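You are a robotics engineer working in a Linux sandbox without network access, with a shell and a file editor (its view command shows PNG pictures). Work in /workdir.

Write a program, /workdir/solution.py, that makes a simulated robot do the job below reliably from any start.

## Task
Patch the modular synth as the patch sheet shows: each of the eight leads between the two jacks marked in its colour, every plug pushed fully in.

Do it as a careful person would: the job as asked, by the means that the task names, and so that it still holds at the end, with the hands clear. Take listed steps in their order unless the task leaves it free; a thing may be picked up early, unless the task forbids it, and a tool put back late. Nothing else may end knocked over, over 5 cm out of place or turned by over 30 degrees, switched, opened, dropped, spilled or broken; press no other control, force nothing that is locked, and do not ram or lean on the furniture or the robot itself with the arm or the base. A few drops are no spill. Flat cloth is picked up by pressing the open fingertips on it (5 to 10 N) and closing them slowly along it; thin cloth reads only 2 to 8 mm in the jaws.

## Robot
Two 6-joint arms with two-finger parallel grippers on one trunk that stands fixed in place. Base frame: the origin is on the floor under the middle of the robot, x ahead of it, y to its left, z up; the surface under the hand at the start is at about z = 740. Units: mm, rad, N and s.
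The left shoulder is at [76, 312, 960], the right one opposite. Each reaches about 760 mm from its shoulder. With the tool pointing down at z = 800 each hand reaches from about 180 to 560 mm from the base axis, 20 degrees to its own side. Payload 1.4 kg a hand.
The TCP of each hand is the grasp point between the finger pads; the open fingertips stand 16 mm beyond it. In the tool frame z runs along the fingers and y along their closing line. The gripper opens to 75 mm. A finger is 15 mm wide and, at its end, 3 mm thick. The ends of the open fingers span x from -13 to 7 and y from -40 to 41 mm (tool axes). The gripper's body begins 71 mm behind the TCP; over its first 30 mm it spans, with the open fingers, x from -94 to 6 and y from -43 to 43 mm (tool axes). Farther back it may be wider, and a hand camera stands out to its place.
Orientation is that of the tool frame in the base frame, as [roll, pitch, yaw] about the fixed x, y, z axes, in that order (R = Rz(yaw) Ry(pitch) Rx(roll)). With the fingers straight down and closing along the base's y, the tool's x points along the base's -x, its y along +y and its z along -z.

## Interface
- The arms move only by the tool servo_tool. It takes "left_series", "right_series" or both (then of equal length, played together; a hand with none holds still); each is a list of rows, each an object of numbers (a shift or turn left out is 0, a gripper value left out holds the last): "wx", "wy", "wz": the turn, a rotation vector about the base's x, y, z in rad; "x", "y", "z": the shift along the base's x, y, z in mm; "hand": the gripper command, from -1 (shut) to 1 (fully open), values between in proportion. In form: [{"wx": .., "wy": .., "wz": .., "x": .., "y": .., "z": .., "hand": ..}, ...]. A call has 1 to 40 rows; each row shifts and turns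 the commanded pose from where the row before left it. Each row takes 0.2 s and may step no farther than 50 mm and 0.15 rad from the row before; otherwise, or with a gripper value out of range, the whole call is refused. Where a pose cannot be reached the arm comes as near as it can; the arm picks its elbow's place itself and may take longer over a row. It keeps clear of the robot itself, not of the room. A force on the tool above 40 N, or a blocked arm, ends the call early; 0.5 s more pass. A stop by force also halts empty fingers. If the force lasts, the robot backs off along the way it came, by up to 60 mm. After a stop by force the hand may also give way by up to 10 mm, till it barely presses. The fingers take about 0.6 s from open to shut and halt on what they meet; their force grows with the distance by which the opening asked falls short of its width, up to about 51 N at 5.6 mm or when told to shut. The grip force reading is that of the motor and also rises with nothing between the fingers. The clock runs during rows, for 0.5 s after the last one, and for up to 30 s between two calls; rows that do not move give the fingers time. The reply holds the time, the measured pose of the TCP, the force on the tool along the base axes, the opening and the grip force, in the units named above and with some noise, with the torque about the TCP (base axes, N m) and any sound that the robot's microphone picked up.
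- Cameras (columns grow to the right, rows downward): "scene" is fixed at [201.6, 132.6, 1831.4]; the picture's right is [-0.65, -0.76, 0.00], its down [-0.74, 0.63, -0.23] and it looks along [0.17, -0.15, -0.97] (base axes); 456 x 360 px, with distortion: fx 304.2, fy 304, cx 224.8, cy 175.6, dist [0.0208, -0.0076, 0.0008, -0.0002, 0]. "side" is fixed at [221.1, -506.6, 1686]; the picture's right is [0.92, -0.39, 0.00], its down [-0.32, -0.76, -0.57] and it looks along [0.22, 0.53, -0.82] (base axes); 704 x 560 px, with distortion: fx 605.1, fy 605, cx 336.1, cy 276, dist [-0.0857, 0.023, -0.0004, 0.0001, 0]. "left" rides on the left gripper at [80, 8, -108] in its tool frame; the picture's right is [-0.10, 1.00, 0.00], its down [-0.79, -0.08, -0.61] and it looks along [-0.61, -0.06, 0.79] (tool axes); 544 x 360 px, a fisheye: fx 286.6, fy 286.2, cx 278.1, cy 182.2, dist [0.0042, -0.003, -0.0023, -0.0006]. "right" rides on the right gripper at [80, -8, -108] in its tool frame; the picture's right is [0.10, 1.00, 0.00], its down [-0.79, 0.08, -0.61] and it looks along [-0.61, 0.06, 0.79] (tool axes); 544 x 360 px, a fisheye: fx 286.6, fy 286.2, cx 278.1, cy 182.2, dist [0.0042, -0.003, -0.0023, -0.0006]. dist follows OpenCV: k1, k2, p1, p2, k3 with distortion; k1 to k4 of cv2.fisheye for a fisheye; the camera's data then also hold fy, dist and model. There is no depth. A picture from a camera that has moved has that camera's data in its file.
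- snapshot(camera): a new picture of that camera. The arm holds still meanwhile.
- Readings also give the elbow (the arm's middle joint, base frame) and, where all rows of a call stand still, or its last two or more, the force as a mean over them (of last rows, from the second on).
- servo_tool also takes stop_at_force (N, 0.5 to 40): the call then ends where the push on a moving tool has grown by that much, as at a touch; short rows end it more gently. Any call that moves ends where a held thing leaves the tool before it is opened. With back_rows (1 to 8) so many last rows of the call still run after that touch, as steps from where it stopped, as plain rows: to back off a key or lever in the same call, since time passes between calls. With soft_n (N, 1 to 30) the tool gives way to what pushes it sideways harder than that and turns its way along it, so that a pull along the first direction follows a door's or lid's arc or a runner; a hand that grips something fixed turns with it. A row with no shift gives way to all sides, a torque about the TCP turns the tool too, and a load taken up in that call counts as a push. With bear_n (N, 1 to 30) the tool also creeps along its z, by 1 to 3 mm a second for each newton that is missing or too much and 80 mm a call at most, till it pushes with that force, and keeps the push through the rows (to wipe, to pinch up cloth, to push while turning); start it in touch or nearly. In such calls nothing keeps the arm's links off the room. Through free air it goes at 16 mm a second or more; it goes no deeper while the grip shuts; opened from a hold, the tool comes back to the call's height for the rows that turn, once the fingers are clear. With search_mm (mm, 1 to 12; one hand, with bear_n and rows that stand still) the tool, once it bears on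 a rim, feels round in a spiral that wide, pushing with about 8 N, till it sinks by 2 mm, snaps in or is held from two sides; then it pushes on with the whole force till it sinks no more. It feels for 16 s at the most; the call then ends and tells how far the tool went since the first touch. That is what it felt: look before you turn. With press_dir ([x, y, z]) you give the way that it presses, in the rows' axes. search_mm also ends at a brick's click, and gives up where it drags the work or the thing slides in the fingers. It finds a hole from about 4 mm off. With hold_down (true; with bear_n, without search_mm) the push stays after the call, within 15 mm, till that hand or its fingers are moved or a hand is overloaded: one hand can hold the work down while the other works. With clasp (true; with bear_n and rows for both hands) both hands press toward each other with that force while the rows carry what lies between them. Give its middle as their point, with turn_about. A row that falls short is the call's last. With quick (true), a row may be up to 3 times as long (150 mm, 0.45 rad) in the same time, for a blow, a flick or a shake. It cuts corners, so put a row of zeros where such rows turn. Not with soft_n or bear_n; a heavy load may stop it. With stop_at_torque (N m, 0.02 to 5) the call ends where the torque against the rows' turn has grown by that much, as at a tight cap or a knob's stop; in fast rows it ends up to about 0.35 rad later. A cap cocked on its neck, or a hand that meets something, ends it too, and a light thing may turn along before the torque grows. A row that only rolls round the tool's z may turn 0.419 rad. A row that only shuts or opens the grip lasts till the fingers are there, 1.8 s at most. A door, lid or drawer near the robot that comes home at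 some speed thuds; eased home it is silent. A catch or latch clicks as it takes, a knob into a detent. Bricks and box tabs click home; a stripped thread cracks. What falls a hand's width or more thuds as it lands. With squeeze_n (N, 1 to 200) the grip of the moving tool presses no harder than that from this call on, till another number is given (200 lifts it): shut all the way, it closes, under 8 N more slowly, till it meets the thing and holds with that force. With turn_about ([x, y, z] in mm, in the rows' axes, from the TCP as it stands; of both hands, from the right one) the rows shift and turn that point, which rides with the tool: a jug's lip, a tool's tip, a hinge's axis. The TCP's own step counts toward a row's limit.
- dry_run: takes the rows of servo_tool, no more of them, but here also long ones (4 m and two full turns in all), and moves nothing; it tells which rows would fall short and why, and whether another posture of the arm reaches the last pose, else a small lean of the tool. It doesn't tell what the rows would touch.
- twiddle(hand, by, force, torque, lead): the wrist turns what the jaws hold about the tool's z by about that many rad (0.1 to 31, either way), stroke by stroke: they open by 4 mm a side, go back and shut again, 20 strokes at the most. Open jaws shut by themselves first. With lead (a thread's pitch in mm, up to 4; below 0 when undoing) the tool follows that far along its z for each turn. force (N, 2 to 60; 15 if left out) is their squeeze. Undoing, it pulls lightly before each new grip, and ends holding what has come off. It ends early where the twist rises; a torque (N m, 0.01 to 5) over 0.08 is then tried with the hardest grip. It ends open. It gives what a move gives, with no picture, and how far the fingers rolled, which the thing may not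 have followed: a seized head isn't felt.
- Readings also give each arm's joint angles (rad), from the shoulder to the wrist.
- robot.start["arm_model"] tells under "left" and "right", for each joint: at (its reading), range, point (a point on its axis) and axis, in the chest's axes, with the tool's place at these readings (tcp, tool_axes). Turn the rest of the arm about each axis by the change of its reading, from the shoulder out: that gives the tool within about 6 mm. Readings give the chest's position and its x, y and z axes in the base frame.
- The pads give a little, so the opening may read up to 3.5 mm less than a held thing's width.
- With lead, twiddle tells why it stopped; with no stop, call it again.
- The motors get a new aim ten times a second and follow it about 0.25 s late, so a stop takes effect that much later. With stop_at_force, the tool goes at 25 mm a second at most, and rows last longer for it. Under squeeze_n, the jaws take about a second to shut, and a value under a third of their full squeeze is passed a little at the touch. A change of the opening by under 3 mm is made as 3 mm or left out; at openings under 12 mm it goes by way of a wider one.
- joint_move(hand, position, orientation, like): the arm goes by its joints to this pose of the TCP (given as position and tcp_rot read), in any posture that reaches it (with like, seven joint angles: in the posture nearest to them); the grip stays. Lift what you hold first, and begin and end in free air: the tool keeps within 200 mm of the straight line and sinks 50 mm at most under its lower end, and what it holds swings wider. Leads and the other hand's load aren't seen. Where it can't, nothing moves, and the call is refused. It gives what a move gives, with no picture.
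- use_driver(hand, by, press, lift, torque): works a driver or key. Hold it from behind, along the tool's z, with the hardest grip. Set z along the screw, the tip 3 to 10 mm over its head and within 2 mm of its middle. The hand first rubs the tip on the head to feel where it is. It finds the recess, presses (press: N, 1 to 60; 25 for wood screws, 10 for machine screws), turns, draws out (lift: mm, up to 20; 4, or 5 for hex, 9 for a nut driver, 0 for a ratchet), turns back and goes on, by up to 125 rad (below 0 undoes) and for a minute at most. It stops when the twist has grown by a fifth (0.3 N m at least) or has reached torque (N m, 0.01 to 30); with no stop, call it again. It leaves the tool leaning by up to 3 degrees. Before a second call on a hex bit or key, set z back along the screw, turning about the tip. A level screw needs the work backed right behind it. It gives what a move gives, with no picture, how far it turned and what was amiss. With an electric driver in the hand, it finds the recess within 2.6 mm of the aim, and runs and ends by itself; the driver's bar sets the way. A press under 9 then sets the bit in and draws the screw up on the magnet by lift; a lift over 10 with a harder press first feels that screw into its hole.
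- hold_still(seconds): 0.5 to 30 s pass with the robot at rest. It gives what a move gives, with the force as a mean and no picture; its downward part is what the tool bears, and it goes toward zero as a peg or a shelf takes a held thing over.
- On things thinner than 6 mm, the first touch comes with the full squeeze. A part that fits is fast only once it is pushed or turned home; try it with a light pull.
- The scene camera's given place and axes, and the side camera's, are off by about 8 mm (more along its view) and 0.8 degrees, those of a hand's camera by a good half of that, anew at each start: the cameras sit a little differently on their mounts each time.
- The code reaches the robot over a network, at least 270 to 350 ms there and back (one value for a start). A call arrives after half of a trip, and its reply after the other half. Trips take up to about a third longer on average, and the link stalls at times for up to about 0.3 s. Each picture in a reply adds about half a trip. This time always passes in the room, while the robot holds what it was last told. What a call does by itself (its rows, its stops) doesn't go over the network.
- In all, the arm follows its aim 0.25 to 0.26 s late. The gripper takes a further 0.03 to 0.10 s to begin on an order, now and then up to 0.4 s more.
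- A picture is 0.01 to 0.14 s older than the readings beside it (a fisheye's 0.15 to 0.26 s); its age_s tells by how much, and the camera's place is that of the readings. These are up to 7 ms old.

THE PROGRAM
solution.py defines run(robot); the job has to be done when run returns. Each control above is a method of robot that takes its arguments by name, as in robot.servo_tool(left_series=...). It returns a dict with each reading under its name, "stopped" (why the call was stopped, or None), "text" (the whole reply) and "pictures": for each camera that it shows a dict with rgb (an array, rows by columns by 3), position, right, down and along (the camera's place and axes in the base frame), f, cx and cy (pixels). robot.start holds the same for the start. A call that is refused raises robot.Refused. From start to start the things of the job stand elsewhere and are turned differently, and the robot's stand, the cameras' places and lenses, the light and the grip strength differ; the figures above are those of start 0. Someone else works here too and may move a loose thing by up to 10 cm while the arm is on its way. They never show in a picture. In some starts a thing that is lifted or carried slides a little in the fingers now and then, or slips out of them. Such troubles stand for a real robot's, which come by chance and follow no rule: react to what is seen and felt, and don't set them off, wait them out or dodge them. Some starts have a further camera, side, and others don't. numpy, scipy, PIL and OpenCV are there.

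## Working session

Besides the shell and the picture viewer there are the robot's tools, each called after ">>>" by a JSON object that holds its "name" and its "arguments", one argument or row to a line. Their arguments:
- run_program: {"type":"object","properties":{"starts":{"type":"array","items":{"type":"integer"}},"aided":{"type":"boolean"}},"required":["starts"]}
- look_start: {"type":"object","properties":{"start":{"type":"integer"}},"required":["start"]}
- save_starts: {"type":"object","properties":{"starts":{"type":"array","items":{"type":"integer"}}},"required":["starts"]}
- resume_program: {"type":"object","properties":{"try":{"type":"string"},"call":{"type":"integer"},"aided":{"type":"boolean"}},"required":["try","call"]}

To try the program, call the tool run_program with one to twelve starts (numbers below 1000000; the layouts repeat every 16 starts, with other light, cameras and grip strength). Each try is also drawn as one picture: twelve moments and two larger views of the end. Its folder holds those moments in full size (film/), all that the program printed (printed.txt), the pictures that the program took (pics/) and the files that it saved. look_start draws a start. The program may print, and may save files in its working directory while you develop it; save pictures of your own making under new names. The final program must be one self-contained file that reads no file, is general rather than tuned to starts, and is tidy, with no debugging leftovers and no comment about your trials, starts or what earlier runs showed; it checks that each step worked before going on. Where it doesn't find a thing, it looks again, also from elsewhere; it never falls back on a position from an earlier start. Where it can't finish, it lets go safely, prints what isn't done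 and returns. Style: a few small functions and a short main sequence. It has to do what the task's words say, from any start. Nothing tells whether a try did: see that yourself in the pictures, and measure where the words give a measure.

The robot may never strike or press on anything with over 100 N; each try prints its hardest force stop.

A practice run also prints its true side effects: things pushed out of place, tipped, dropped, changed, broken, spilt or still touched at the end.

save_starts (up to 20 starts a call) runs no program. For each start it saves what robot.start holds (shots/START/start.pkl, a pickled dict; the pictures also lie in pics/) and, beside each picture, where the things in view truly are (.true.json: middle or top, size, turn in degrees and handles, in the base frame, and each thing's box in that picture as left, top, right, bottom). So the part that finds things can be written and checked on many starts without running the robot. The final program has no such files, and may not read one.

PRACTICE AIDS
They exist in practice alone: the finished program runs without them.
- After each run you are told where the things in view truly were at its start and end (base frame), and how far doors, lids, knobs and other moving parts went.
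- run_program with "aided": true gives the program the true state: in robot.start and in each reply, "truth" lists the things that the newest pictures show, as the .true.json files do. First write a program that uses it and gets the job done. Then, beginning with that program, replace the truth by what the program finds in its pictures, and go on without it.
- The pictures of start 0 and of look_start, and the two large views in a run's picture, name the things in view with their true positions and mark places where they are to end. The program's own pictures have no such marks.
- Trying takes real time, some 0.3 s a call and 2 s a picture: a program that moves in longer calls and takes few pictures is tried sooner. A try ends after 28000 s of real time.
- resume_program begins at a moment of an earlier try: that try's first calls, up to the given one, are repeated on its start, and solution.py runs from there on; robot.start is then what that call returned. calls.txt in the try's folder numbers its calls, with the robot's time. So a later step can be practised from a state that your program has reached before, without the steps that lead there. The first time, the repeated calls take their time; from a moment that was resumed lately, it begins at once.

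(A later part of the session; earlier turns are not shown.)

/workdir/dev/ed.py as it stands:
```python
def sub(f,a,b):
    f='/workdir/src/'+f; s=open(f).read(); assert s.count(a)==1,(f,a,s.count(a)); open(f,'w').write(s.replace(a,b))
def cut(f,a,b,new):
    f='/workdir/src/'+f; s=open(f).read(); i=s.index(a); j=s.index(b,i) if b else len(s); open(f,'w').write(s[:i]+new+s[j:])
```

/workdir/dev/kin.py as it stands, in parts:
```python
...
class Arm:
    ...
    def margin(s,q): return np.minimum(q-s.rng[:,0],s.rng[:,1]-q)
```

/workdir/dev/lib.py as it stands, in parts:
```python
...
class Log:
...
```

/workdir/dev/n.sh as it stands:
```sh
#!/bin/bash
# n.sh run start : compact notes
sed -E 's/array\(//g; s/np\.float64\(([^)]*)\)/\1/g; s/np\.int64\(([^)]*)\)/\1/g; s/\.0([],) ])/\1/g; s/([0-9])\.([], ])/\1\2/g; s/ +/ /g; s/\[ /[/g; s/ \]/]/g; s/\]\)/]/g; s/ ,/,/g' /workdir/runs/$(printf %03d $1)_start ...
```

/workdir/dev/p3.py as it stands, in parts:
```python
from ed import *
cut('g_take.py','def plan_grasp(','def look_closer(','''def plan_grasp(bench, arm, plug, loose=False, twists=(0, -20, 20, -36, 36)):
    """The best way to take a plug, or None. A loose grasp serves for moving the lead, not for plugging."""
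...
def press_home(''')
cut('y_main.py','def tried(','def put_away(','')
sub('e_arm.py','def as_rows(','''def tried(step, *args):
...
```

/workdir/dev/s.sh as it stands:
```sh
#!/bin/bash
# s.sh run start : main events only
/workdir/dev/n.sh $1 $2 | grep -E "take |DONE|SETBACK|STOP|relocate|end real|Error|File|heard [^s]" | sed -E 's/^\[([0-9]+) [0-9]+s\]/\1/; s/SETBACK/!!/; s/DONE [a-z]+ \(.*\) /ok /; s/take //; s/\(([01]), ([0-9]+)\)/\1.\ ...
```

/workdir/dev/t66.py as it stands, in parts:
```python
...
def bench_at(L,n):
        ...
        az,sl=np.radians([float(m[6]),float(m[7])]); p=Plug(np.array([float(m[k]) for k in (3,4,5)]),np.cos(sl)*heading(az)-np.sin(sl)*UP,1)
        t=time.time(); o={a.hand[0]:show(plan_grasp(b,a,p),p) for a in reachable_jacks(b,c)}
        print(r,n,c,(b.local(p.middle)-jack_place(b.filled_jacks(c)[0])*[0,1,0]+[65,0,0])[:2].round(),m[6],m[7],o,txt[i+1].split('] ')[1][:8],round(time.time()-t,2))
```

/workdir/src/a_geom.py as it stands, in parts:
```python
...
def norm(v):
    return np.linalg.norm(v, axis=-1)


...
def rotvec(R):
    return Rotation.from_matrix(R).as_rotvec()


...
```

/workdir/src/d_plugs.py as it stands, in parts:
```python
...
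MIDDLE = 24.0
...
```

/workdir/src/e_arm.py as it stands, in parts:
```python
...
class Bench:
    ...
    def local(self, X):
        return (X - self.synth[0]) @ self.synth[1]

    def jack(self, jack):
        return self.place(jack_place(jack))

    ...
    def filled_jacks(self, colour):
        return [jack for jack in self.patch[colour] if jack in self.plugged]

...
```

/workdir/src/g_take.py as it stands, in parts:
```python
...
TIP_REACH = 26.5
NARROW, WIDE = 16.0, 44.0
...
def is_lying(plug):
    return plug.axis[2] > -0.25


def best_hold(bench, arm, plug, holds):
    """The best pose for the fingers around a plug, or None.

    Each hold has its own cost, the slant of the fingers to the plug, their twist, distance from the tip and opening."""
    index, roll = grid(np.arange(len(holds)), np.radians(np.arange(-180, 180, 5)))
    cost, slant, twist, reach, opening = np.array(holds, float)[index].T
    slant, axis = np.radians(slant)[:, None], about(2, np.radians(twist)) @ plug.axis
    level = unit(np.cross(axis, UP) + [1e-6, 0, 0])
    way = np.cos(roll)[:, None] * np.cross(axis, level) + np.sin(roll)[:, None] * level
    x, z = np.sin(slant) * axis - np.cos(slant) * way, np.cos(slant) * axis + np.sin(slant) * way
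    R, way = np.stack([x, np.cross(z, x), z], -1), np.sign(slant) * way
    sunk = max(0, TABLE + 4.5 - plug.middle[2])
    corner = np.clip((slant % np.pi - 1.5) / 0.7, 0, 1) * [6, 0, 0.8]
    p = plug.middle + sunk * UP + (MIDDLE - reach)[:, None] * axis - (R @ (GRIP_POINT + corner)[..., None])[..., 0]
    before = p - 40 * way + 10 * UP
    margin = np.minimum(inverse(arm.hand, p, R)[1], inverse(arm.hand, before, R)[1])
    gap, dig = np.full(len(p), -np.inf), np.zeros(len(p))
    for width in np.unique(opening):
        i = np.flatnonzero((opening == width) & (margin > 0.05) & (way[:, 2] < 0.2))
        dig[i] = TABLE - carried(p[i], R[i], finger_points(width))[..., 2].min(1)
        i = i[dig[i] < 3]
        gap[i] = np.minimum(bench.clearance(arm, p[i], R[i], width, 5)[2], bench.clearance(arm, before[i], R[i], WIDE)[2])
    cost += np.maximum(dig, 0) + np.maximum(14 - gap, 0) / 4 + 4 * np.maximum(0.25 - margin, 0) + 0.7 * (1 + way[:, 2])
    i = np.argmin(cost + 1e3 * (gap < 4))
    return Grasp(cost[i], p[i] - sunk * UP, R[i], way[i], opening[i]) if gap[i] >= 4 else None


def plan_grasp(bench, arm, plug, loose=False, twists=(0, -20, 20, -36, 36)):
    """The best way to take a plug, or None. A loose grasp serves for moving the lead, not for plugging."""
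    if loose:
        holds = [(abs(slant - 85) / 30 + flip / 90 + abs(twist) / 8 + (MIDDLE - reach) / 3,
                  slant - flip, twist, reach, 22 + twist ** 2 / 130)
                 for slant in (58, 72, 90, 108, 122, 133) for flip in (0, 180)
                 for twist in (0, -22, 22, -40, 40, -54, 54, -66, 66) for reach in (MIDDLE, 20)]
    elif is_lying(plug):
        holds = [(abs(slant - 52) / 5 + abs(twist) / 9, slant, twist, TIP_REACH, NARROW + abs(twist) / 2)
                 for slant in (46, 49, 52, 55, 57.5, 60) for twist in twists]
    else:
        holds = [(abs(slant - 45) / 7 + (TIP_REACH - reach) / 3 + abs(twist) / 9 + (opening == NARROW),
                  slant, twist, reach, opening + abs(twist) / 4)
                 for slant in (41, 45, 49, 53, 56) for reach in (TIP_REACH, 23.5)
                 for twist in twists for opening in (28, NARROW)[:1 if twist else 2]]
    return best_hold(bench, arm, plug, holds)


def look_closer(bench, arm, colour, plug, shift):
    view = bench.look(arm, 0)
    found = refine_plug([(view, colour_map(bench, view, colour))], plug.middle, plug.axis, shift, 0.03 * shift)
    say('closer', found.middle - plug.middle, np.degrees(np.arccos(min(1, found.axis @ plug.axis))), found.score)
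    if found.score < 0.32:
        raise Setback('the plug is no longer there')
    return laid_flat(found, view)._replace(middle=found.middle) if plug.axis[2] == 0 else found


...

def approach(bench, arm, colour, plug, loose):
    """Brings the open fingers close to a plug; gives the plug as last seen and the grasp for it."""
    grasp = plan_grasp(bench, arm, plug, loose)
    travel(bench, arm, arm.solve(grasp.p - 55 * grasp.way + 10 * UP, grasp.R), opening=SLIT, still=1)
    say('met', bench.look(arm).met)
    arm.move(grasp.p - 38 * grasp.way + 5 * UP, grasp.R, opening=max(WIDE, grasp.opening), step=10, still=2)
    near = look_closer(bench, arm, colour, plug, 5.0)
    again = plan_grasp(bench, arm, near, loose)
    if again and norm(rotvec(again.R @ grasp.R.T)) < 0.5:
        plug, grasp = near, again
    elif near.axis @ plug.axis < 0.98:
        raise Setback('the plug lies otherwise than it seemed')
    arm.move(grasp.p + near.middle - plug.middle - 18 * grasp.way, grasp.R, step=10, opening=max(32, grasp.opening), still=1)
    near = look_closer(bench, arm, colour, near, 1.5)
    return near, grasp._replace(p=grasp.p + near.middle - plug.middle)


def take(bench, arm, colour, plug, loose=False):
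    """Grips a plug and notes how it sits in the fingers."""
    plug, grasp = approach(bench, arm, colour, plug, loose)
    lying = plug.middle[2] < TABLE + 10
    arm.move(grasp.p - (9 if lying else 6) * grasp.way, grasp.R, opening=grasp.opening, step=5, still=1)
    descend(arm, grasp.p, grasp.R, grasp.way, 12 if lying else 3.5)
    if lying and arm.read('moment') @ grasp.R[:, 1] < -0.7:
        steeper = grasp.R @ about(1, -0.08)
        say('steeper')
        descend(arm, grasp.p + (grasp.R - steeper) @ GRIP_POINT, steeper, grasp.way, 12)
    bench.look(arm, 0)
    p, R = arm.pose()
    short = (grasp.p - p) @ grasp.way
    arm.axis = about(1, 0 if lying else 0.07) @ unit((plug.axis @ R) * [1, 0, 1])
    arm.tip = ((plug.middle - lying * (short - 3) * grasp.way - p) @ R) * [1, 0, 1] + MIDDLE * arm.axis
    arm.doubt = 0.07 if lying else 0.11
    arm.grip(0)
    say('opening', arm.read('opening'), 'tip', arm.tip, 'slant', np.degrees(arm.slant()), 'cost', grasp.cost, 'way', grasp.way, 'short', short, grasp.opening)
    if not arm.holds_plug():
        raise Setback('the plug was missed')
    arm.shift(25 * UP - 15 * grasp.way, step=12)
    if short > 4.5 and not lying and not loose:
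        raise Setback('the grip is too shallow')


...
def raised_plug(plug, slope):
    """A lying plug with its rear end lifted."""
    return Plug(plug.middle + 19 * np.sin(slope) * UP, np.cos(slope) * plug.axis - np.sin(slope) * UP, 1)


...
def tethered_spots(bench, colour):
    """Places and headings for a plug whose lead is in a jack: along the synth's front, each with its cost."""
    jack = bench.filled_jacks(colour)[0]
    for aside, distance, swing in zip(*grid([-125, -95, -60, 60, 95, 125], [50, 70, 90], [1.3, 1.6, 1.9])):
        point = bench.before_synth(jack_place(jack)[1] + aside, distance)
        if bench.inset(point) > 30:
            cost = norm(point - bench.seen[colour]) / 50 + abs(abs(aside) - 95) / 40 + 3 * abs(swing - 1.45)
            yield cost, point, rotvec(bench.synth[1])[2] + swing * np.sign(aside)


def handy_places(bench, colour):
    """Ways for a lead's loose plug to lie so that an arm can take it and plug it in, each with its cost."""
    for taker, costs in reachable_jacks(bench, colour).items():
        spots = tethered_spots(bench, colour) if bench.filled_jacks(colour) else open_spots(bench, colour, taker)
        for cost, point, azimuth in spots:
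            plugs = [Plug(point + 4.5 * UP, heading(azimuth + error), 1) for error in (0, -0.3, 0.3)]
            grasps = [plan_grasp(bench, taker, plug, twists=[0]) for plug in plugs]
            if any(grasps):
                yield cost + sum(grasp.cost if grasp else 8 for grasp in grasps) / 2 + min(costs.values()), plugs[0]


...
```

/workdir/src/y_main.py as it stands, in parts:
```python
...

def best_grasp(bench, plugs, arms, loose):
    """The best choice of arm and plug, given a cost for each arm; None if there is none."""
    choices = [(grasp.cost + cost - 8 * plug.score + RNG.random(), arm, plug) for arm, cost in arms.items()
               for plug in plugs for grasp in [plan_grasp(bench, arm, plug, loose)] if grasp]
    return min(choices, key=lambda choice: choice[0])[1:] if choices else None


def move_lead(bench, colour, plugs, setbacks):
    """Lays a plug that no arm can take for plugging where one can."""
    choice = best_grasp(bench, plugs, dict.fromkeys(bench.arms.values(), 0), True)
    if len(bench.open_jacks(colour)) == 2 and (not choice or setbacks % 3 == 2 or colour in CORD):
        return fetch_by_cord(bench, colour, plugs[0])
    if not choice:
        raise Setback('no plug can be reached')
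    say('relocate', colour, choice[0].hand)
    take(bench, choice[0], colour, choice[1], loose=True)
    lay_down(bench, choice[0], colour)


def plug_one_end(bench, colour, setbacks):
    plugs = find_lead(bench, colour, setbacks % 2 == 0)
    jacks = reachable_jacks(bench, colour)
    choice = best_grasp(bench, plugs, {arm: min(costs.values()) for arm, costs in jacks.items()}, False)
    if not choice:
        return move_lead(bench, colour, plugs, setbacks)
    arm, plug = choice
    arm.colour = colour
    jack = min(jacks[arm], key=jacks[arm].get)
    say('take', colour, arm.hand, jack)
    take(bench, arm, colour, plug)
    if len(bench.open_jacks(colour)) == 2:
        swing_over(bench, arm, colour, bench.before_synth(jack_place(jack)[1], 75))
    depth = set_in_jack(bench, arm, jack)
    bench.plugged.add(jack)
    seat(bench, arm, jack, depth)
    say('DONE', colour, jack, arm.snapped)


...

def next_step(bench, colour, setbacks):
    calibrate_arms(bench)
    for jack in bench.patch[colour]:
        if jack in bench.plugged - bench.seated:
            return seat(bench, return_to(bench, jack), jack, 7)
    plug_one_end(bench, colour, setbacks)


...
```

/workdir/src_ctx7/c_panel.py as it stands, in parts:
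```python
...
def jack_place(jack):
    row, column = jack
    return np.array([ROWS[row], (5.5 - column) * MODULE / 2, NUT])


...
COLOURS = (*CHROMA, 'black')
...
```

```bash
cd /workdir/dev && sed -i 's/^say=lambda.*$//' t66.py && cat >> lib.py <<'E'
say=lambda *a:None; FIRST={c:1 for c in COLOURS}
E
python t66.py
```

```text
24:4 100 red [-49. -42.] -148 36 {'l': 'c2.6 sl56 tw-0', 'r': '-'} take red 0.2
24:4 227 yellow [-46. -62.] -169 40 {'l': 'c3.3 sl56 tw0', 'r': 'c7.4 sl58 tw-27'} take yel 0.27
24:4 361 orange [-59. -29.] -157 35 {'l': 'c2.2 sl56 tw-0'} take ora 0.28
24:4 520 green [-52.  13.] 146 37 {'l': 'c2.3 sl56 tw0', 'r': 'c2.4 sl56 tw0'} take gre 0.48
24:4 689 blue [-73. -17.] 171 33 {'l': 'c1.8 sl56 tw-0', 'r': 'c1.7 sl56 tw-0'} take blu 0.42
24:4 825 purple [-61.  58.] 155 34 {'l': 'c2.5 sl56 tw0', 'r': 'c2.8 sl56 tw0'} take pur 0.52
24:4 869 purple [-20.  26.] 95 42 {'l': 'c1.7 sl53 tw-0', 'r': 'c1.7 sl53 tw-0'} take pur 0.85
24:4 1555 pink [-14. -14.] -106 19 {'l': '-', 'r': '-'} relocate 0.32
24:4 1583 pink [-68.  -8.] -156 16 {'l': '-', 'r': '-'} relocate 0.18
24:4 1615 pink [-66.  -3.] -169 25 {'l': 'c6.6 sl67 tw31', 'r': 'c7.2 sl67 tw31'} relocate 0.32
24:4 1644 pink [-53.   4.] -168 34 {'l': 'c3.9 sl56 tw-0', 'r': 'c3.9 sl56 tw-0'} take pin 0.57
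24:7 107 red [-41.   6.] 163 41 {'l': 'c2.6 sl56 tw0', 'r': 'c2.6 sl56 tw0'} take red 0.35
24:7 276 yellow [-56. -25.] -152 37 {'l': 'c1.8 sl56 tw-0', 'r': 'c1.8 sl56 tw-0'} take yel 0.4
24:7 416 orange [-63.   6.] -171 35 {'l': 'c2.3 sl56 tw0', 'r': 'c2.3 sl56 tw0'} take ora 0.49
24:7 550 green [-57. -57.] -170 37 {'l': 'c2.4 sl56 tw-0', 'r': 'c2.4 sl56 tw-0'} take gre 0.62
24:7 713 blue [-36. -31.] -111 14 {'l': '-', 'r': 'c4.5 sl56 tw35'} relocate 0.19
24:7 743 blue [-56. -15.] -150 36 {'l': 'c2.0 sl56 tw-0', 'r': 'c2.0 sl56 tw-0'} take blu 0.74
24:7 787 blue [-48.   5.] 131 13 {'l': '-', 'r': 'c7.1 sl63 tw-34'} relocate 0.19
24:7 817 blue [-43.  14.] 145 32 {'l': '-', 'r': 'c5.2 sl56 tw-0'} take blu 0.55
24:7 840 blue [-43.  27.] 133 23 {'l': 'c8.5 sl73 tw-29', 'r': 'c5.0 sl67 tw-15'} relocate 0.4
24:7 869 blue [-47.  10.] 146 27 {'l': '-', 'r': 'c5.4 sl71 tw-27'} relocate 0.47
24:7 966 purple [-45. -14.] 161 42 {'l': 'c6.6 sl57 tw27', 'r': 'c2.4 sl56 tw0'} take pur 0.75
24:7 1328 pink [-56.  44.] 166 34 {'l': '-', 'r': 'c3.0 sl56 tw-0'} take pin 0.73
24:7 1433 blue [-51.   6.] 138 11 {'l': '-', 'r': '-'} relocate 0.23
24:7 1463 blue [-46.  10.] 148 30 {'l': '-', 'r': 'c5.4 sl70 tw-26'} relocate 0.66
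24:7 1492 blue [-50.   5.] 137 13 {'l': '-', 'r': '-'} relocate 0.21
24:7 1521 blue [-51.  -0.] 141 13 {'l': '-', 'r': '-'} relocate 0.23
24:7 1550 blue [-46.  10.] 147 33 {'l': '-', 'r': 'c4.2 sl56 tw-0'} take blu 0.63
24:7 1591 blue [-42. -10.] 144 31 {'l': '-', 'r': 'c5.5 sl68 tw-25'} relocate 0.6
24:7 1620 blue [-29.  27.] 113 0 {'l': '-', 'r': '-'} relocate 0.09
24:7 1647 blue [-31.  22.] 117 11 {'l': '-', 'r': '-'} relocate 0.19
24:10 100 red [-53. -78.] -154 33 {'l': 'c3.6 sl56 tw-0', 'r': 'c4.6 sl56 tw0'} take red 0.17
24:10 230 yellow [-41. -21.] -157 45 {'l': 'c2.5 sl56 tw-0', 'r': 'c2.5 sl56 tw-0'} take yel 0.41
24:10 648 green [-43.  -8.] 154 44 {'l': 'c3.0 sl56 tw-0', 'r': 'c2.2 sl56 tw-0'} take gre 0.49
24:10 809 blue [-34.   5.] -148 51 {'l': 'c1.9 sl56 tw0', 'r': 'c1.9 sl56 tw0'} take blu 0.76
24:10 949 purple [-53.   1.] 156 39 {'l': 'c7.2 sl58 tw28', 'r': 'c1.7 sl56 tw0'} take pur 0.55
24:10 1358 pink [-17. -30.] -101 12 {'l': '-', 'r': '-'} relocate 0.16
24:10 1380 pink [-25.  -5.] -107 19 {'l': '-', 'r': 'c5.7 sl54 tw33'} relocate 0.44
24:10 1405 pink [-55. -29.] -127 17 {'l': 'c9.2 sl65 tw17', 'r': 'c5.2 sl59 tw34'} relocate 0.37
24:10 1432 pink [-59.   3.] -145 25 {'l': 'c6.0 sl64 tw16', 'r': 'c6.0 sl64 tw16'} relocate 0.52
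24:10 1460 pink [-60.   7.] -146 26 {'l': 'c5.9 sl64 tw16', 'r': 'c5.9 sl64 tw16'} relocate 0.54
24:10 1479 pink [-60.   8.] -135 19 {'l': '-', 'r': 'c6.9 sl65 tw33'} relocate 0.38
24:10 1630 pink [-59.   4.] -147 26 {'l': 'c6.0 sl64 tw16', 'r': 'c6.0 sl64 tw16'} relocate 0.53
24:10 1659 pink [-58.   6.] -149 26 {'l': 'c7.2 sl61 tw17', 'r': 'c7.2 sl61 tw17'} relocate 0.5
24:10 1687 pink [-60.   8.] -149 24 {'l': 'c7.7 sl67 tw31', 'r': 'c7.6 sl67 tw31'} relocate 0.46
24:10 1716 pink [-60.   9.] -149 25 {'l': 'c6.8 sl70 tw30', 'r': 'c6.8 sl70 tw30'} relocate 0.54
24:10 1745 pink [-59.   9.] -150 28 {'l': 'c6.3 sl62 tw17', 'r': 'c6.3 sl62 tw17'} relocate 0.56
24:10 1764 pink [-62.  10.] -145 22 {'l': 'c6.9 sl68 tw31', 'r': 'c6.5 sl68 tw31'} relocate 0.44
24:10 1791 pink [-58.   4.] -147 27 {'l': 'c6.0 sl64 tw16', 'r': 'c6.0 sl64 tw16'} relocate 0.55
24:10 1812 pink [-58.   3.] -145 28 {'l': 'c5.3 sl64 tw16', 'r': 'c5.3 sl64 tw16'} take pin 0.58
```

```bash
cd /workdir && cat > dev/p4.py <<'E'
from ed import *
sub('g_take.py','def best_hold(bench, arm, plug, holds):','def best_hold(bench, arm, plug, holds, most_slant=180):')
sub('g_take.py',"""    gap, dig = np.full(len(p), -np.inf), np.zeros(len(p))
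""","""    margin[np.arctan2(x @ plug.axis, z @ plug.axis) > np.radians(most_slant)] = 0
    gap, dig = np.full(len(p), -np.inf), np.zeros(len(p))
""")
cut('g_take.py','def plan_grasp(','def look_closer(','''def loose_grasp(bench, arm, plug):
    """The best way to take a plug just for moving it, or None."""
    return best_hold(bench, arm, plug, [
        (abs(slant - 85) / 30 + flip / 90 + abs(twist) / 8 + (MIDDLE - reach) / 3,
         slant - flip, twist, reach, 22 + twist ** 2 / 130)
        for slant in (58, 72, 90, 108, 122, 133) for flip in (0, 180)
        for twist in (0, -22, 22, -40, 40, -54, 54, -66, 66) for reach in (MIDDLE, 20)])


def plugging_grasp(bench, arm, plug, twists=(0, -20, 20, -36, 36)):
    """The best way to take a plug so that it can be plugged in, or None."""
    if is_lying(plug):
        return best_hold(bench, arm, plug, [
            (abs(slant - 52) / 5 + abs(twist) / 9, slant, twist, TIP_REACH, NARROW + abs(twist) / 2)
            for slant in (46, 49, 52, 55, 57.5, 60) for twist in twists], 61)
    return best_hold(bench, arm, plug, [
        (abs(slant - 45) / 7 + (TIP_REACH - reach) / 3 + abs(twist) / 9 + (opening == NARROW),
         slant, twist, reach, opening + abs(twist) / 4)
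        for slant in (41, 45, 49, 53, 56.5) for reach in (TIP_REACH, 23.5)
        for twist in twists for opening in (28, NARROW)[:1 if twist else 2]], 57)


''')
sub('g_take.py',"def approach(bench, arm, colour, plug, loose):","def approach(bench, arm, colour, plug, plan):")
sub('g_take.py',"grasp = plan_grasp(bench, arm, plug, loose)","grasp = plan(bench, arm, plug)")
sub('g_take.py',"again = plan_grasp(bench, arm, near, loose)","again = plan(bench, arm, near)")
sub('g_take.py',"def take(bench, arm, colour, plug, loose=False):","def take(bench, arm, colour, plug, plan):")
sub('g_take.py',"approach(bench, arm, colour, plug, loose)\n","approach(bench, arm, colour, plug, plan)\n")
sub('g_take.py',"and not lying and not loose:","and not lying and plan is plugging_grasp:")
sub('g_take.py',"plan_grasp(bench, taker, plug, twists=[0])","plugging_grasp(bench, taker, plug, [0])")
sub('g_take.py',"'short', short, grasp.opening)","'short', short, grasp.opening, 'twist', np.degrees(np.arcsin(plug.axis @ R[:, 1])))")
sub('g_take.py',"[-125, -95, -60, 60, 95, 125], [50, 70, 90], [1.3, 1.6, 1.9]","[-130, -100, -65, 65, 100, 130], [55, 75, 95], [1.3, 1.6, 1.9]")
sub('g_take.py',"cost = norm(point - bench.seen[colour]) / 50 + abs(abs(aside) - 95) / 40 + 3 * abs(swing - 1.45)","cost = norm(point - bench.seen[colour]) / 50 + abs(abs(aside) - 115) / 20 + 3 * abs(swing - 1.45)")
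sub('y_main.py',"def best_grasp(bench, plugs, arms, loose):","def best_grasp(bench, plugs, arms, plan):")
sub('y_main.py',"[plan_grasp(bench, arm, plug, loose)]","[plan(bench, arm, plug)]")
sub('y_main.py',"0), True)","0), loose_grasp)")
sub('y_main.py',"choice[1], loose=True)","choice[1], loose_grasp)")
sub('y_main.py',"jacks.items()}, False)\n    if not choice:","jacks.items()}, plugging_grasp)\n    if not choice or (bench.filled_jacks(colour) and colour in RELAY and not RELAY.remove(colour)):")
sub('y_main.py',"take(bench, arm, colour, plug)","take(bench, arm, colour, plug, plugging_grasp)")
E
python dev/p4.py; cd dev; sed -i 's/plan_grasp(b,a,p)/plugging_grasp(b,a,p)/' t66.py; python t66.py | grep reloc; cat > t67.py <<'E'
from t66 import *
for r,n,c,h,slant in (('24:7',713,'blue','right',90),('24:7',787,'blue','left',90),('24:7',770,'blue','left',64),('24:10',1358,'pink','right',121),('24:10',1432,'pink','left',94),('24:4',1555,'pink','right',90),('24:4',1583,'pink','left',90),('24:4',588,'blue','left',90),('24:4',938,'black','right',-90),('24:10',711,'blue','left',120),('24:10',1015,'black','right',90),('24:7',616,'blue','left',120)):
    L=Log(r); b=bench_at(L,n+2); arm=b.arms[h]; t=time.time()
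    hold=[(0,slant,0,24,30)]
    ch=sorted([(cost+0.4*g.cost+4*s,p,s) for cost,p in handy_places(b,c) for s in (0,.2,.45) for g in [best_hold(b,arm,raised_plug(p,s),hold)] if g],key=lambda c:c[0])
    print(r,n,c,h,slant,'seen',b.seen[c][:2].round(),len(ch),[(round(float(k),1),p.middle[:2].round().tolist(),round(np.degrees(np.arctan2(p.axis[1],p.axis[0]))),s) for k,p,s in ch[:3]],round(time.time()-t,1))
E
python t67.py
```

```text
24:4 1555 pink [-14. -14.] -106 19 {'l': '-', 'r': '-'} relocate 0.29
24:4 1583 pink [-68.  -8.] -156 16 {'l': '-', 'r': '-'} relocate 0.15
24:4 1615 pink [-66.  -3.] -169 25 {'l': '-', 'r': '-'} relocate 0.26
24:7 713 blue [-36. -31.] -111 14 {'l': '-', 'r': 'c4.5 sl56 tw35'} relocate 0.17
24:7 787 blue [-48.   5.] 131 13 {'l': '-', 'r': 'c8.1 sl61 tw-35'} relocate 0.17
24:7 840 blue [-43.  27.] 133 23 {'l': '-', 'r': '-'} relocate 0.35
24:7 869 blue [-47.  10.] 146 27 {'l': '-', 'r': '-'} relocate 0.38
24:7 1433 blue [-51.   6.] 138 11 {'l': '-', 'r': '-'} relocate 0.21
24:7 1463 blue [-46.  10.] 148 30 {'l': '-', 'r': 'c7.5 sl56 tw-31'} relocate 0.57
24:7 1492 blue [-50.   5.] 137 13 {'l': '-', 'r': '-'} relocate 0.22
24:7 1521 blue [-51.  -0.] 141 13 {'l': '-', 'r': '-'} relocate 0.23
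24:7 1591 blue [-42. -10.] 144 31 {'l': '-', 'r': 'c6.7 sl57 tw-29'} relocate 0.56
24:7 1620 blue [-29.  27.] 113 0 {'l': '-', 'r': '-'} relocate 0.1
24:7 1647 blue [-31.  22.] 117 11 {'l': '-', 'r': '-'} relocate 0.2
24:10 1358 pink [-17. -30.] -101 12 {'l': '-', 'r': '-'} relocate 0.16
24:10 1380 pink [-25.  -5.] -107 19 {'l': '-', 'r': 'c5.7 sl54 tw33'} relocate 0.44
24:10 1405 pink [-55. -29.] -127 17 {'l': '-', 'r': 'c5.7 sl41 tw34'} relocate 0.36
24:10 1432 pink [-59.   3.] -145 25 {'l': '-', 'r': '-'} relocate 0.46
24:10 1460 pink [-60.   7.] -146 26 {'l': 'c8.3 sl54 tw32', 'r': 'c7.6 sl54 tw32'} relocate 0.48
24:10 1479 pink [-60.   8.] -135 19 {'l': '-', 'r': 'c7.0 sl55 tw34'} relocate 0.34
24:10 1630 pink [-59.   4.] -147 26 {'l': '-', 'r': '-'} relocate 0.47
24:10 1659 pink [-58.   6.] -149 26 {'l': '-', 'r': '-'} relocate 0.45
24:10 1687 pink [-60.   8.] -149 24 {'l': '-', 'r': '-'} relocate 0.41
24:10 1716 pink [-60.   9.] -149 25 {'l': '-', 'r': '-'} relocate 0.45
24:10 1745 pink [-59.   9.] -150 28 {'l': '-', 'r': '-'} relocate 0.49
24:10 1764 pink [-62.  10.] -145 22 {'l': '-', 'r': '-'} relocate 0.39
24:10 1791 pink [-58.   4.] -147 27 {'l': '-', 'r': '-'} relocate 0.48
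24:7 713 blue right 90 seen [ 410. -114.] 89 [(5.0, [371.0, -183.0], -74, 0), (5.3, [351.0, -184.0], -74, 0), (5.6, [372.0, -213.0], -74, 0)] 1.8
24:7 787 blue left 90 seen [390. -83.] 84 [(7.7, [349.0, 47.0], 75, 0), (8.0, [369.0, 47.0], 75, 0), (8.5, [349.0, 47.0], 75, 0.2)] 1.7
24:7 770 blue left 64 seen [390. -98.] 78 [(8.1, [350.0, 47.0], 75, 0), (8.5, [370.0, 47.0], 75, 0), (8.8, [350.0, 47.0], 75, 0.2)] 1.7
24:10 1358 pink right 121 seen [ 454. -197.] 48 [(5.6, [395.0, -267.0], -75, 0), (5.9, [375.0, -267.0], -75, 0), (6.5, [415.0, -267.0], -75, 0)] 1.9
24:10 1432 pink left 94 seen [ 416. -167.] 92 [(10.1, [376.0, -67.0], 91, 0), (10.8, [376.0, -67.0], 91, 0.2), (10.8, [377.0, -37.0], 91, 0)] 2.1
24:4 1555 pink right 90 seen [480. -70.] 106 [(6.1, [409.0, -149.0], -81, 0), (6.3, [390.0, -147.0], -81, 0), (6.4, [406.0, -179.0], -81, 0)] 2.0
24:4 1583 pink left 90 seen [440. -52.] 112 [(6.8, [415.0, 82.0], 68, 0), (6.9, [435.0, 80.0], 68, 0), (7.0, [412.0, 52.0], 68, 0)] 2.1
24:4 588 blue left 90 seen [631. 359.] 127 [(1.5, [444.0, 248.0], 82, 0), (1.6, [401.0, 113.0], -110, 0), (1.9, [364.0, 68.0], -110, 0)] 1.3
24:4 938 black right -90 seen [ 545. -208.] 57 [(0.4, [394.0, -67.0], 110, 0), (1.1, [429.0, -67.0], 110, 0), (1.2, [394.0, -67.0], 110, 0.2)] 1.4
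24:10 711 blue left 120 seen [682. 212.] 8 [(4.3, [412.0, 155.0], -110, 0), (5.1, [412.0, 155.0], -110, 0.2), (9.4, [410.0, 110.0], -110, 0)] 0.2
24:10 1015 black right 90 seen [ 684. -232.] 11 [(6.6, [412.0, 155.0], -110, 0.45), (9.7, [410.0, -115.0], 110, 0), (9.9, [445.0, -250.0], -83, 0.2)] 0.3
24:7 616 blue left 120 seen [666. 260.] 25 [(1.8, [385.0, 163.0], -110, 0), (2.6, [385.0, 163.0], -110, 0.2), (4.3, [346.0, -152.0], 110, 0)] 0.7
```

```bash
cd /workdir && cat > dev/p5.py <<'E'
from ed import *
sub('g_take.py',"""            yield cost, point, rotvec(bench.synth[1])[2] + swing * np.sign(aside)""","""            taut = max(norm((point - bench.jack(jack))[:2]) - 160, 0) / 6
            yield cost + taut, point, rotvec(bench.synth[1])[2] + swing * np.sign(aside)""")
sub('y_main.py',"say('take', colour, arm.hand, jack)","say('take', colour, arm.hand, jack, (bench.local(plug.middle) - jack_place((bench.filled_jacks(colour) or [jack])[0]) * [0, 1, 0] + [65, 0, 0])[:2].round())")
E
python dev/p5.py; cat > dev/x0.py <<'E'
ONLY = COLOURS; STEPS = 8; ROUNDS = 2; CALLS = 1750; SPIN = 1; CORD = ()
import time as _t; _r = np.random.default_rng(int(_t.time() * 1000) % 100000)
FIRST = {c: int(_r.integers(2)) for c in COLOURS}; FIRST['black'] = 0
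RELAY = set(_r.choice(COLOURS, 1).tolist())
E
dev/mk.sh dev/x0.py
```

```text
(no output)
```

>>> {"name": "run_program", "arguments": {
  "starts": [1,5,7,10],
  "aided": true
}}

```text
start 1: the program ran to its end; ended at 2811 s after 1818 calls; force stops 2, the hardest at 42 N; side effects: none; picture: runs/025_start1/film.png
truly, at the start (base frame, mm): red synth lead middle [487.0, 323.0, 742.0]; red patch plug middle [499.0, 222.0, 745.0], turned -156.0 degrees; red patch plug middle [537.0, 234.0, 745.0], turned 9.0 degrees; orange synth lead middle [574.0, -416.0, 742.0]; orange patch plug middle [586.0, -314.0, 745.0], turned 171.0 degrees; orange patch plug middle [624.0, -326.0, 745.0], turned -153.0 degrees; yellow synth lead middle [315.0, -401.0, 742.0]; yellow patch plug middle [339.0, -302.0, 745.0], turned 161.0 degrees; yellow patch plug middle [376.0, -319.0, 745.0], turned -131.0 degrees; green synth lead middle [412.0, 207.0, 742.0]; green patch plug middle [378.0, 108.0, 745.0], turned 5.0 degrees; green patch plug middle [417.0, 113.0, 745.0], turned -167.0 degrees; blue synth lead middle [644.0, 313.0, 742.0]; blue patch plug middle [586.0, 228.0, 745.0], turned -36.0 degrees; blue patch plug middle [622.0, 213.0, 745.0], turned -43.0 degrees; purple synth lead middle [424.0, -318.0, 742.0]
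truly, at the end (base frame, mm): red synth lead middle [572.0, 47.0, 828.0]; red patch plug middle [514.0, 69.0, 804.0], turned 160.0 degrees; red patch plug middle [542.0, 36.0, 803.0], turned 42.0 degrees; orange synth lead middle [562.0, 27.0, 848.0]; orange patch plug middle [519.0, 96.0, 803.0], turned -26.0 degrees; orange patch plug middle [527.0, -46.0, 803.0], turned -21.0 degrees; yellow synth lead middle [529.0, 22.0, 821.0]; yellow patch plug middle [532.0, -19.0, 803.0], turned -105.0 degrees; yellow patch plug middle [508.0, 42.0, 803.0], turned -17.0 degrees; green synth lead middle [545.0, -19.0, 882.0]; green patch plug middle [522.0, -73.0, 804.0], turned 159.0 degrees; green patch plug middle [503.0, 15.0, 806.0], turned -159.0 degrees; blue synth lead middle [513.0, -110.0, 826.0]; blue patch plug middle [512.0, -126.0, 803.0], turned 144.0 degrees; blue patch plug middle [493.0, -39.0, 803.0], turned 23.0 degrees; purple synth lead middle [503.0, -101.0, 842.0]
Not patched: pink, black

start 5: the program ran to its end; ended at 2616 s after 1759 calls; force stops 0; side effects: none; picture: runs/025_start5/film.png
truly, at the start (base frame, mm): red synth lead middle [441.0, 232.0, 742.0]; red patch plug middle [391.0, 143.0, 745.0], turned 169.0 degrees; red patch plug middle [429.0, 130.0, 745.0], turned -27.0 degrees; orange synth lead middle [687.0, -337.0, 742.0]; orange patch plug middle [686.0, -234.0, 745.0], turned 179.0 degrees; orange patch plug middle [725.0, -241.0, 745.0], turned -145.0 degrees; yellow synth lead middle [410.0, -382.0, 742.0]; yellow patch plug middle [350.0, -299.0, 745.0], turned -66.0 degrees; yellow patch plug middle [386.0, -282.0, 745.0], turned -135.0 degrees; green synth lead middle [518.0, 368.0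, 745.0]; green patch plug middle [492.0, 271.0, 745.0], turned -96.0 degrees; green patch plug middle [505.0, 270.0, 745.0], turned -99.0 degrees; blue synth lead middle [541.0, 356.0, 742.0]; blue patch plug middle [589.0, 262.0, 745.0], turned 34.0 degrees; blue patch plug middle [603.0, 284.0, 745.0], turned -152.0 degrees; purple synth lead middle [352.0, -266.0, 742.0]
truly, at the end (base frame, mm): red synth lead middle [536.0, 142.0, 823.0]; red patch plug middle [465.0, 132.0, 803.0], turned 172.0 degrees; red patch plug middle [502.0, 109.0, 803.0], turned -163.0 degrees; orange synth lead middle [508.0, 126.0, 828.0]; orange patch plug middle [512.0, 27.0, 803.0], turned 61.0 degrees; orange patch plug middle [462.0, 159.0, 803.0], turned 46.0 degrees; yellow synth lead middle [533.0, 106.0, 818.0]; yellow patch plug middle [469.0, 104.0, 803.0], turned 8.0 degrees; yellow patch plug middle [509.0, 54.0, 804.0], turned -60.0 degrees; green synth lead middle [492.0, 72.0, 835.0]; green patch plug middle [472.0, 77.0, 803.0], turned 163.0 degrees; green patch plug middle [516.0, 0.0, 803.0], turned 7.0 degrees; blue synth lead middle [546.0, 9.0, 839.0]; blue patch plug middle [523.0, -55.0, 803.0], turned -115.0 degrees; blue patch plug middle [479.0, 23.0, 803.0], turned 147.0 degrees; purple synth lead middle [502.0, -126.0, 806.0]
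Not patched: purple, pink, black

start 7: the program ran to its end; ended at 2283 s after 1516 calls; force stops 0; side effects: none; picture: runs/025_start7/film.png
truly, at the start (base frame, mm): red synth lead middle [547.0, 304.0, 743.0]; red patch plug middle [513.0, 209.0, 745.0], turned 174.0 degrees; red patch plug middle [552.0, 202.0, 745.0], turned -178.0 degrees; orange synth lead middle [584.0, -372.0, 742.0]; orange patch plug middle [583.0, -269.0, 745.0], turned 172.0 degrees; orange patch plug middle [622.0, -277.0, 745.0], turned -167.0 degrees; yellow synth lead middle [358.0, -386.0, 742.0]; yellow patch plug middle [332.0, -287.0, 745.0], turned -168.0 degrees; yellow patch plug middle [372.0, -285.0, 745.0], turned -132.0 degrees; green synth lead middle [492.0, 374.0, 742.0]; green patch plug middle [489.0, 271.0, 745.0], turned -9.0 degrees; green patch plug middle [528.0, 278.0, 745.0], turned -176.0 degrees; blue synth lead middle [722.0, 343.0, 742.0]; blue patch plug middle [675.0, 251.0, 745.0], turned -28.0 degrees; blue patch plug middle [714.0, 240.0, 745.0], turned -35.0 degrees; purple synth lead middle [417.0, -381.0, 742.0]
truly, at the end (base frame, mm): red synth lead middle [532.0, 58.0, 823.0]; red patch plug middle [474.0, 107.0, 803.0], turned 150.0 degrees; red patch plug middle [507.0, 79.0, 803.0], turned -153.0 degrees; orange synth lead middle [527.0, 70.0, 831.0]; orange patch plug middle [474.0, 134.0, 804.0], turned -16.0 degrees; orange patch plug middle [506.0, -4.0, 803.0], turned -15.0 degrees; yellow synth lead middle [519.0, 43.0, 827.0]; yellow patch plug middle [473.0, 79.0, 803.0], turned -14.0 degrees; yellow patch plug middle [507.0, 24.0, 803.0], turned -179.0 degrees; green synth lead middle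 [513.0, -14.0, 823.0]; green patch plug middle [506.0, -31.0, 803.0], turned 161.0 degrees; green patch plug middle [473.0, 52.0, 803.0], turned -82.0 degrees; blue synth lead middle [504.0, -43.0, 821.0]; blue patch plug middle [505.0, -86.0, 803.0], turned 162.0 degrees; blue patch plug middle [472.0, -3.0, 803.0], turned 53.0 degrees; purple synth lead middle [546.0, -75.0, 819.0]
All leads are patched.

start 10: the program ran to its end; ended at 2617 s after 1662 calls; force stops 0; side effects: none; picture: runs/025_start10/film.png
truly, at the start (base frame, mm): red synth lead middle [592.0, 318.0, 742.0]; red patch plug middle [561.0, 221.0, 745.0], turned -179.0 degrees; red patch plug middle [601.0, 216.0, 745.0], turned -15.0 degrees; orange synth lead middle [724.0, -224.0, 742.0]; orange patch plug middle [687.0, -128.0, 745.0], turned -161.0 degrees; orange patch plug middle [727.0, -121.0, 745.0], turned -125.0 degrees; yellow synth lead middle [386.0, -216.0, 742.0]; yellow patch plug middle [385.0, -113.0, 745.0], turned 178.0 degrees; yellow patch plug middle [425.0, -121.0, 745.0], turned -146.0 degrees; green synth lead middle [511.0, 377.0, 742.0]; green patch plug middle [476.0, 281.0, 745.0], turned -31.0 degrees; green patch plug middle [516.0, 275.0, 745.0], turned -176.0 degrees; blue synth lead middle [745.0, 285.0, 742.0]; blue patch plug middle [674.0, 212.0, 745.0], turned -46.0 degrees; blue patch plug middle [707.0, 190.0, 745.0], turned -53.0 degrees; purple synth lead middle [486.0, -343.0, 742.0]
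truly, at the end (base frame, mm): red synth lead middle [552.0, 116.0, 819.0]; red patch plug middle [481.0, 138.0, 803.0], turned 174.0 degrees; red patch plug middle [512.0, 106.0, 803.0], turned 179.0 degrees; orange synth lead middle [536.0, 93.0, 844.0]; orange patch plug middle [484.0, 165.0, 803.0], turned -35.0 degrees; orange patch plug middle [502.0, 24.0, 803.0], turned -80.0 degrees; yellow synth lead middle [548.0, 96.0, 831.0]; yellow patch plug middle [505.0, 52.0, 803.0], turned 24.0 degrees; yellow patch plug middle [478.0, 110.0, 803.0], turned 34.0 degrees; green synth lead middle [538.0, 51.0, 846.0]; green patch plug middle [499.0, -3.0, 804.0], turned 167.0 degrees; green patch plug middle [475.0, 83.0, 803.0], turned -171.0 degrees; blue synth lead middle [526.0, -23.0, 828.0]; blue patch plug middle [493.0, -58.0, 803.0], turned 133.0 degrees; blue patch plug middle [468.0, 28.0, 803.0], turned 29.0 degrees; purple synth lead middle [496.0, -80.0, 820.0]
All leads are patched.
```

```bash
cd /workdir; sed -i 's/grep -E "take |/grep -E "check synth|take |/' dev/s.sh; for s in 1 5 7 10; do echo "== $s"; dev/s.sh 25 $s | sed "s/next_step //g; s/\['\([a-z]*\)'\]/\1/g; s/the plug //g"; done
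```

```text
== 1
37 red left 0.1 [-12 153];98 ok;103 red right 1.2 [-30 -77];130 !! red cannot be brought to the jack as it is held;144 red left 1.2 [-44 -104];207 ok;210 yellow right 1.4 [-98 -308];344 STOP stopped in row 3 (right hand): the force on the tool passed its limit at 40 N (the readings are from ;344 !! yellow a move was stopped;439 heard pop;440 !! yellow did not snap in;441 !! lay_down yellow there is no place to lay the plug;448 check synth 222 [-0.21 -0.67 -0.28];460 !! yellow did not snap in;468 yellow left 1.4 [-44 54];576 ok;587 yellow left 0.2 [102 13];598 !! yellow was missed;604 check synth 227 [-0.55 0.17 0.05];613 yellow left 0.2 [93 10];620 STOP stopped in row 8 (left hand): the force on the tool passed its limit at 42 N (the readings are from a;620 !! yellow a move was stopped;628 yellow left 0.2 [94 10];687 !! yellow the hole was not found;699 check synth 218 [3.18 -0.34 0.62];705 yellow left 0.2 [-47 49];771 ok;774 orange right 0.0 [151 -396];843 ok;848 orange left 1.5 [-75 -17];938 ok;940 green left 1.6 [-121 159];1001 ok;1006 green left 0.3 [-51 -34];1105 ok;1107 blue left 1.8 [67 365];1120 !! blue was missed;1127 blue left 1.8 [60 362];1203 ok;1208 relocate blue right;1235 blue right 0.5 [-78 -112];1326 ok;1328 purple right 0.7 [-90 -166];1396 ok;1402 purple right 1.9 [-71 87];1429 !! purple cannot be brought to the jack as it is held;1444 purple right 1.9 [-89 -85];1580 !! purple the hole was not found;1592 check synth 203 [-3.37 -0.51 1.45];1596 purple right 1.9 [-57 -85];1608 !! purple was missed;1615 purple right 1.9 [-87 -75];1682 STOP stopped in row 3 (right hand): the arm was blocked; the commanded pose is now the measured one;1682 !! nudge [] a move was stopped;1700 !! purple the lead did not stay in the fingers;1706 check synth 202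 [-4.33 0.86 0.81];1710 purple right 1.9 [-34 -24];1716 !! purple is no longer there;1725 purple right 1.9 [-27 -37];1737 !! purple was missed;1742 check synth 198 [-2.98 -1.02 1.17];1748 purple right 1.9 [-37 -69];1817 ok;1818 end real 5068.39;
== 5
36 red left 0.1 [-81 11];107 ok;111 red left 1.2 [-55 -43];232 ok;235 yellow right 0.2 [-135 -404];317 ok;322 yellow left 1.4 [-85 19];418 ok;421 relocate orange right;447 orange right 1.5 [-59 -135];516 ok;522 orange left 0.0 [-62 -5];708 !! orange the hole was not found;723 orange left 0.0 [-70 96];906 !! orange the hole was not found;919 check synth 206 [-15.57 -1.51 3.22];923 orange left 0.0 [-40 107];991 ok;993 green left 0.3 [66 192];1056 ok;1061 green right 1.6 [-59 -72];1135 ok;1138 blue left 0.5 [177 247];1221 ok;1226 blue right 1.8 [-30 -5];1294 ok;1296 purple right 1.9 [-131 -56];1363 ok;1372 purple right 0.7 [-23 -13];1400 !! purple cannot be brought to the jack as it is held;1414 purple right 0.7 [-50 -80];1505 !! purple cannot be brought to the jack as it is held;1519 check synth 199 [-0.4 -0.93 2.23];1524 purple right 0.7 [-45 -74];1535 !! purple was missed;1542 purple right 0.7 [-36 -64];1569 !! purple cannot be brought to the jack as it is held;1583 check synth 201 [-0.49 -0.51 1.57];1588 purple right 0.7 [-41 -82];1747 !! purple the hole was not found;1759 end real 4765.34;
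== 7
37 red left 0.1 [60 105];102 ok;108 relocate red left;134 red left 1.2 [-70 86];210 ok;213 yellow right 0.2 [-116 -367];278 ok;287 yellow left 1.4 [-52 83];347 ok;350 orange right 0.0 [131 -405];459 ok;464 orange left 1.5 [-66 23];561 ok;563 green left 1.6 [35 306];621 ok;626 green left 0.3 [-60 -43];693 ok;695 relocate blue left;723 blue left 1.8 [-58 240];847 ok;852 blue right 0.5 [-47 -85];914 ok;916 purple right 0.7 [2 -229];984 ok;990 purple right 1.9 [-40 -15];1048 ok;1050 black right 0.8 [82 -153];1116 ok;1128 black right 1.10 [-46 -22];1193 ok;1196 pink left 0.6 [-103 310];1258 ok;1263 pink right 1.11 [-40 -1];1297 !! pink the panel is not to be seen;1312 pink right 1.11 [-71 -99];1389 !! pink the hole was not found;1402 check synth 201 [-1.22 -0.52 1.26];1406 pink right 1.11 [-75 -92];1436 !! pink the panel is not to be seen;1451 pink right 1.11 [-69 -91];1515 ok;1516 end real 4417.82;
== 10
36 red left 0.1 [93 112];100 ok;104 relocate red right;134 red left 1.2 [-69 -120];295 ok;298 yellow right 0.2 [-44 -205];358 ok;364 yellow right 1.4 [-48 0];430 ok;462 !! orange the lead was not found;477 !! orange the cord was missed;482 check synth 224 [0.12 -0.65 1.73];508 orange right 0.0 [-74 -260];568 ok;573 orange left 1.5 [-36 31];670 ok;672 green left 1.6 [8 312];734 ok;739 green right 0.3 [-44 -13];799 ok;802 relocate blue left;829 blue left 1.8 [-65 235];841 !! blue was missed;848 blue left 1.8 [-62 239];931 ok;936 blue right 0.5 [-54 -93];998 ok;1000 purple right 0.7 [20 -192];1063 ok;1069 purple right 1.9 [-37 60];1080 !! purple was missed;1089 purple left 1.9 [-27 63];1139 !! purple the panel is not to be seen;1141 STOP stopped in row 18 (left hand): the arm was blocked (hand on something outside); the commanded pose i;1141 !! lay_down purple a move was stopped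;1148 check synth 206 [-17.2 19.73 1.72];1154 purple right 1.9 [-97 25];1218 ok;1220 black right 0.8 [213 -160];1299 ok;1311 black left 1.10 [-47 78];1454 ok;1456 pink left 0.6 [-85 146];1525 ok;1530 pink right 1.11 [-41 -9];1661 ok;1662 end real 4699.46;
```

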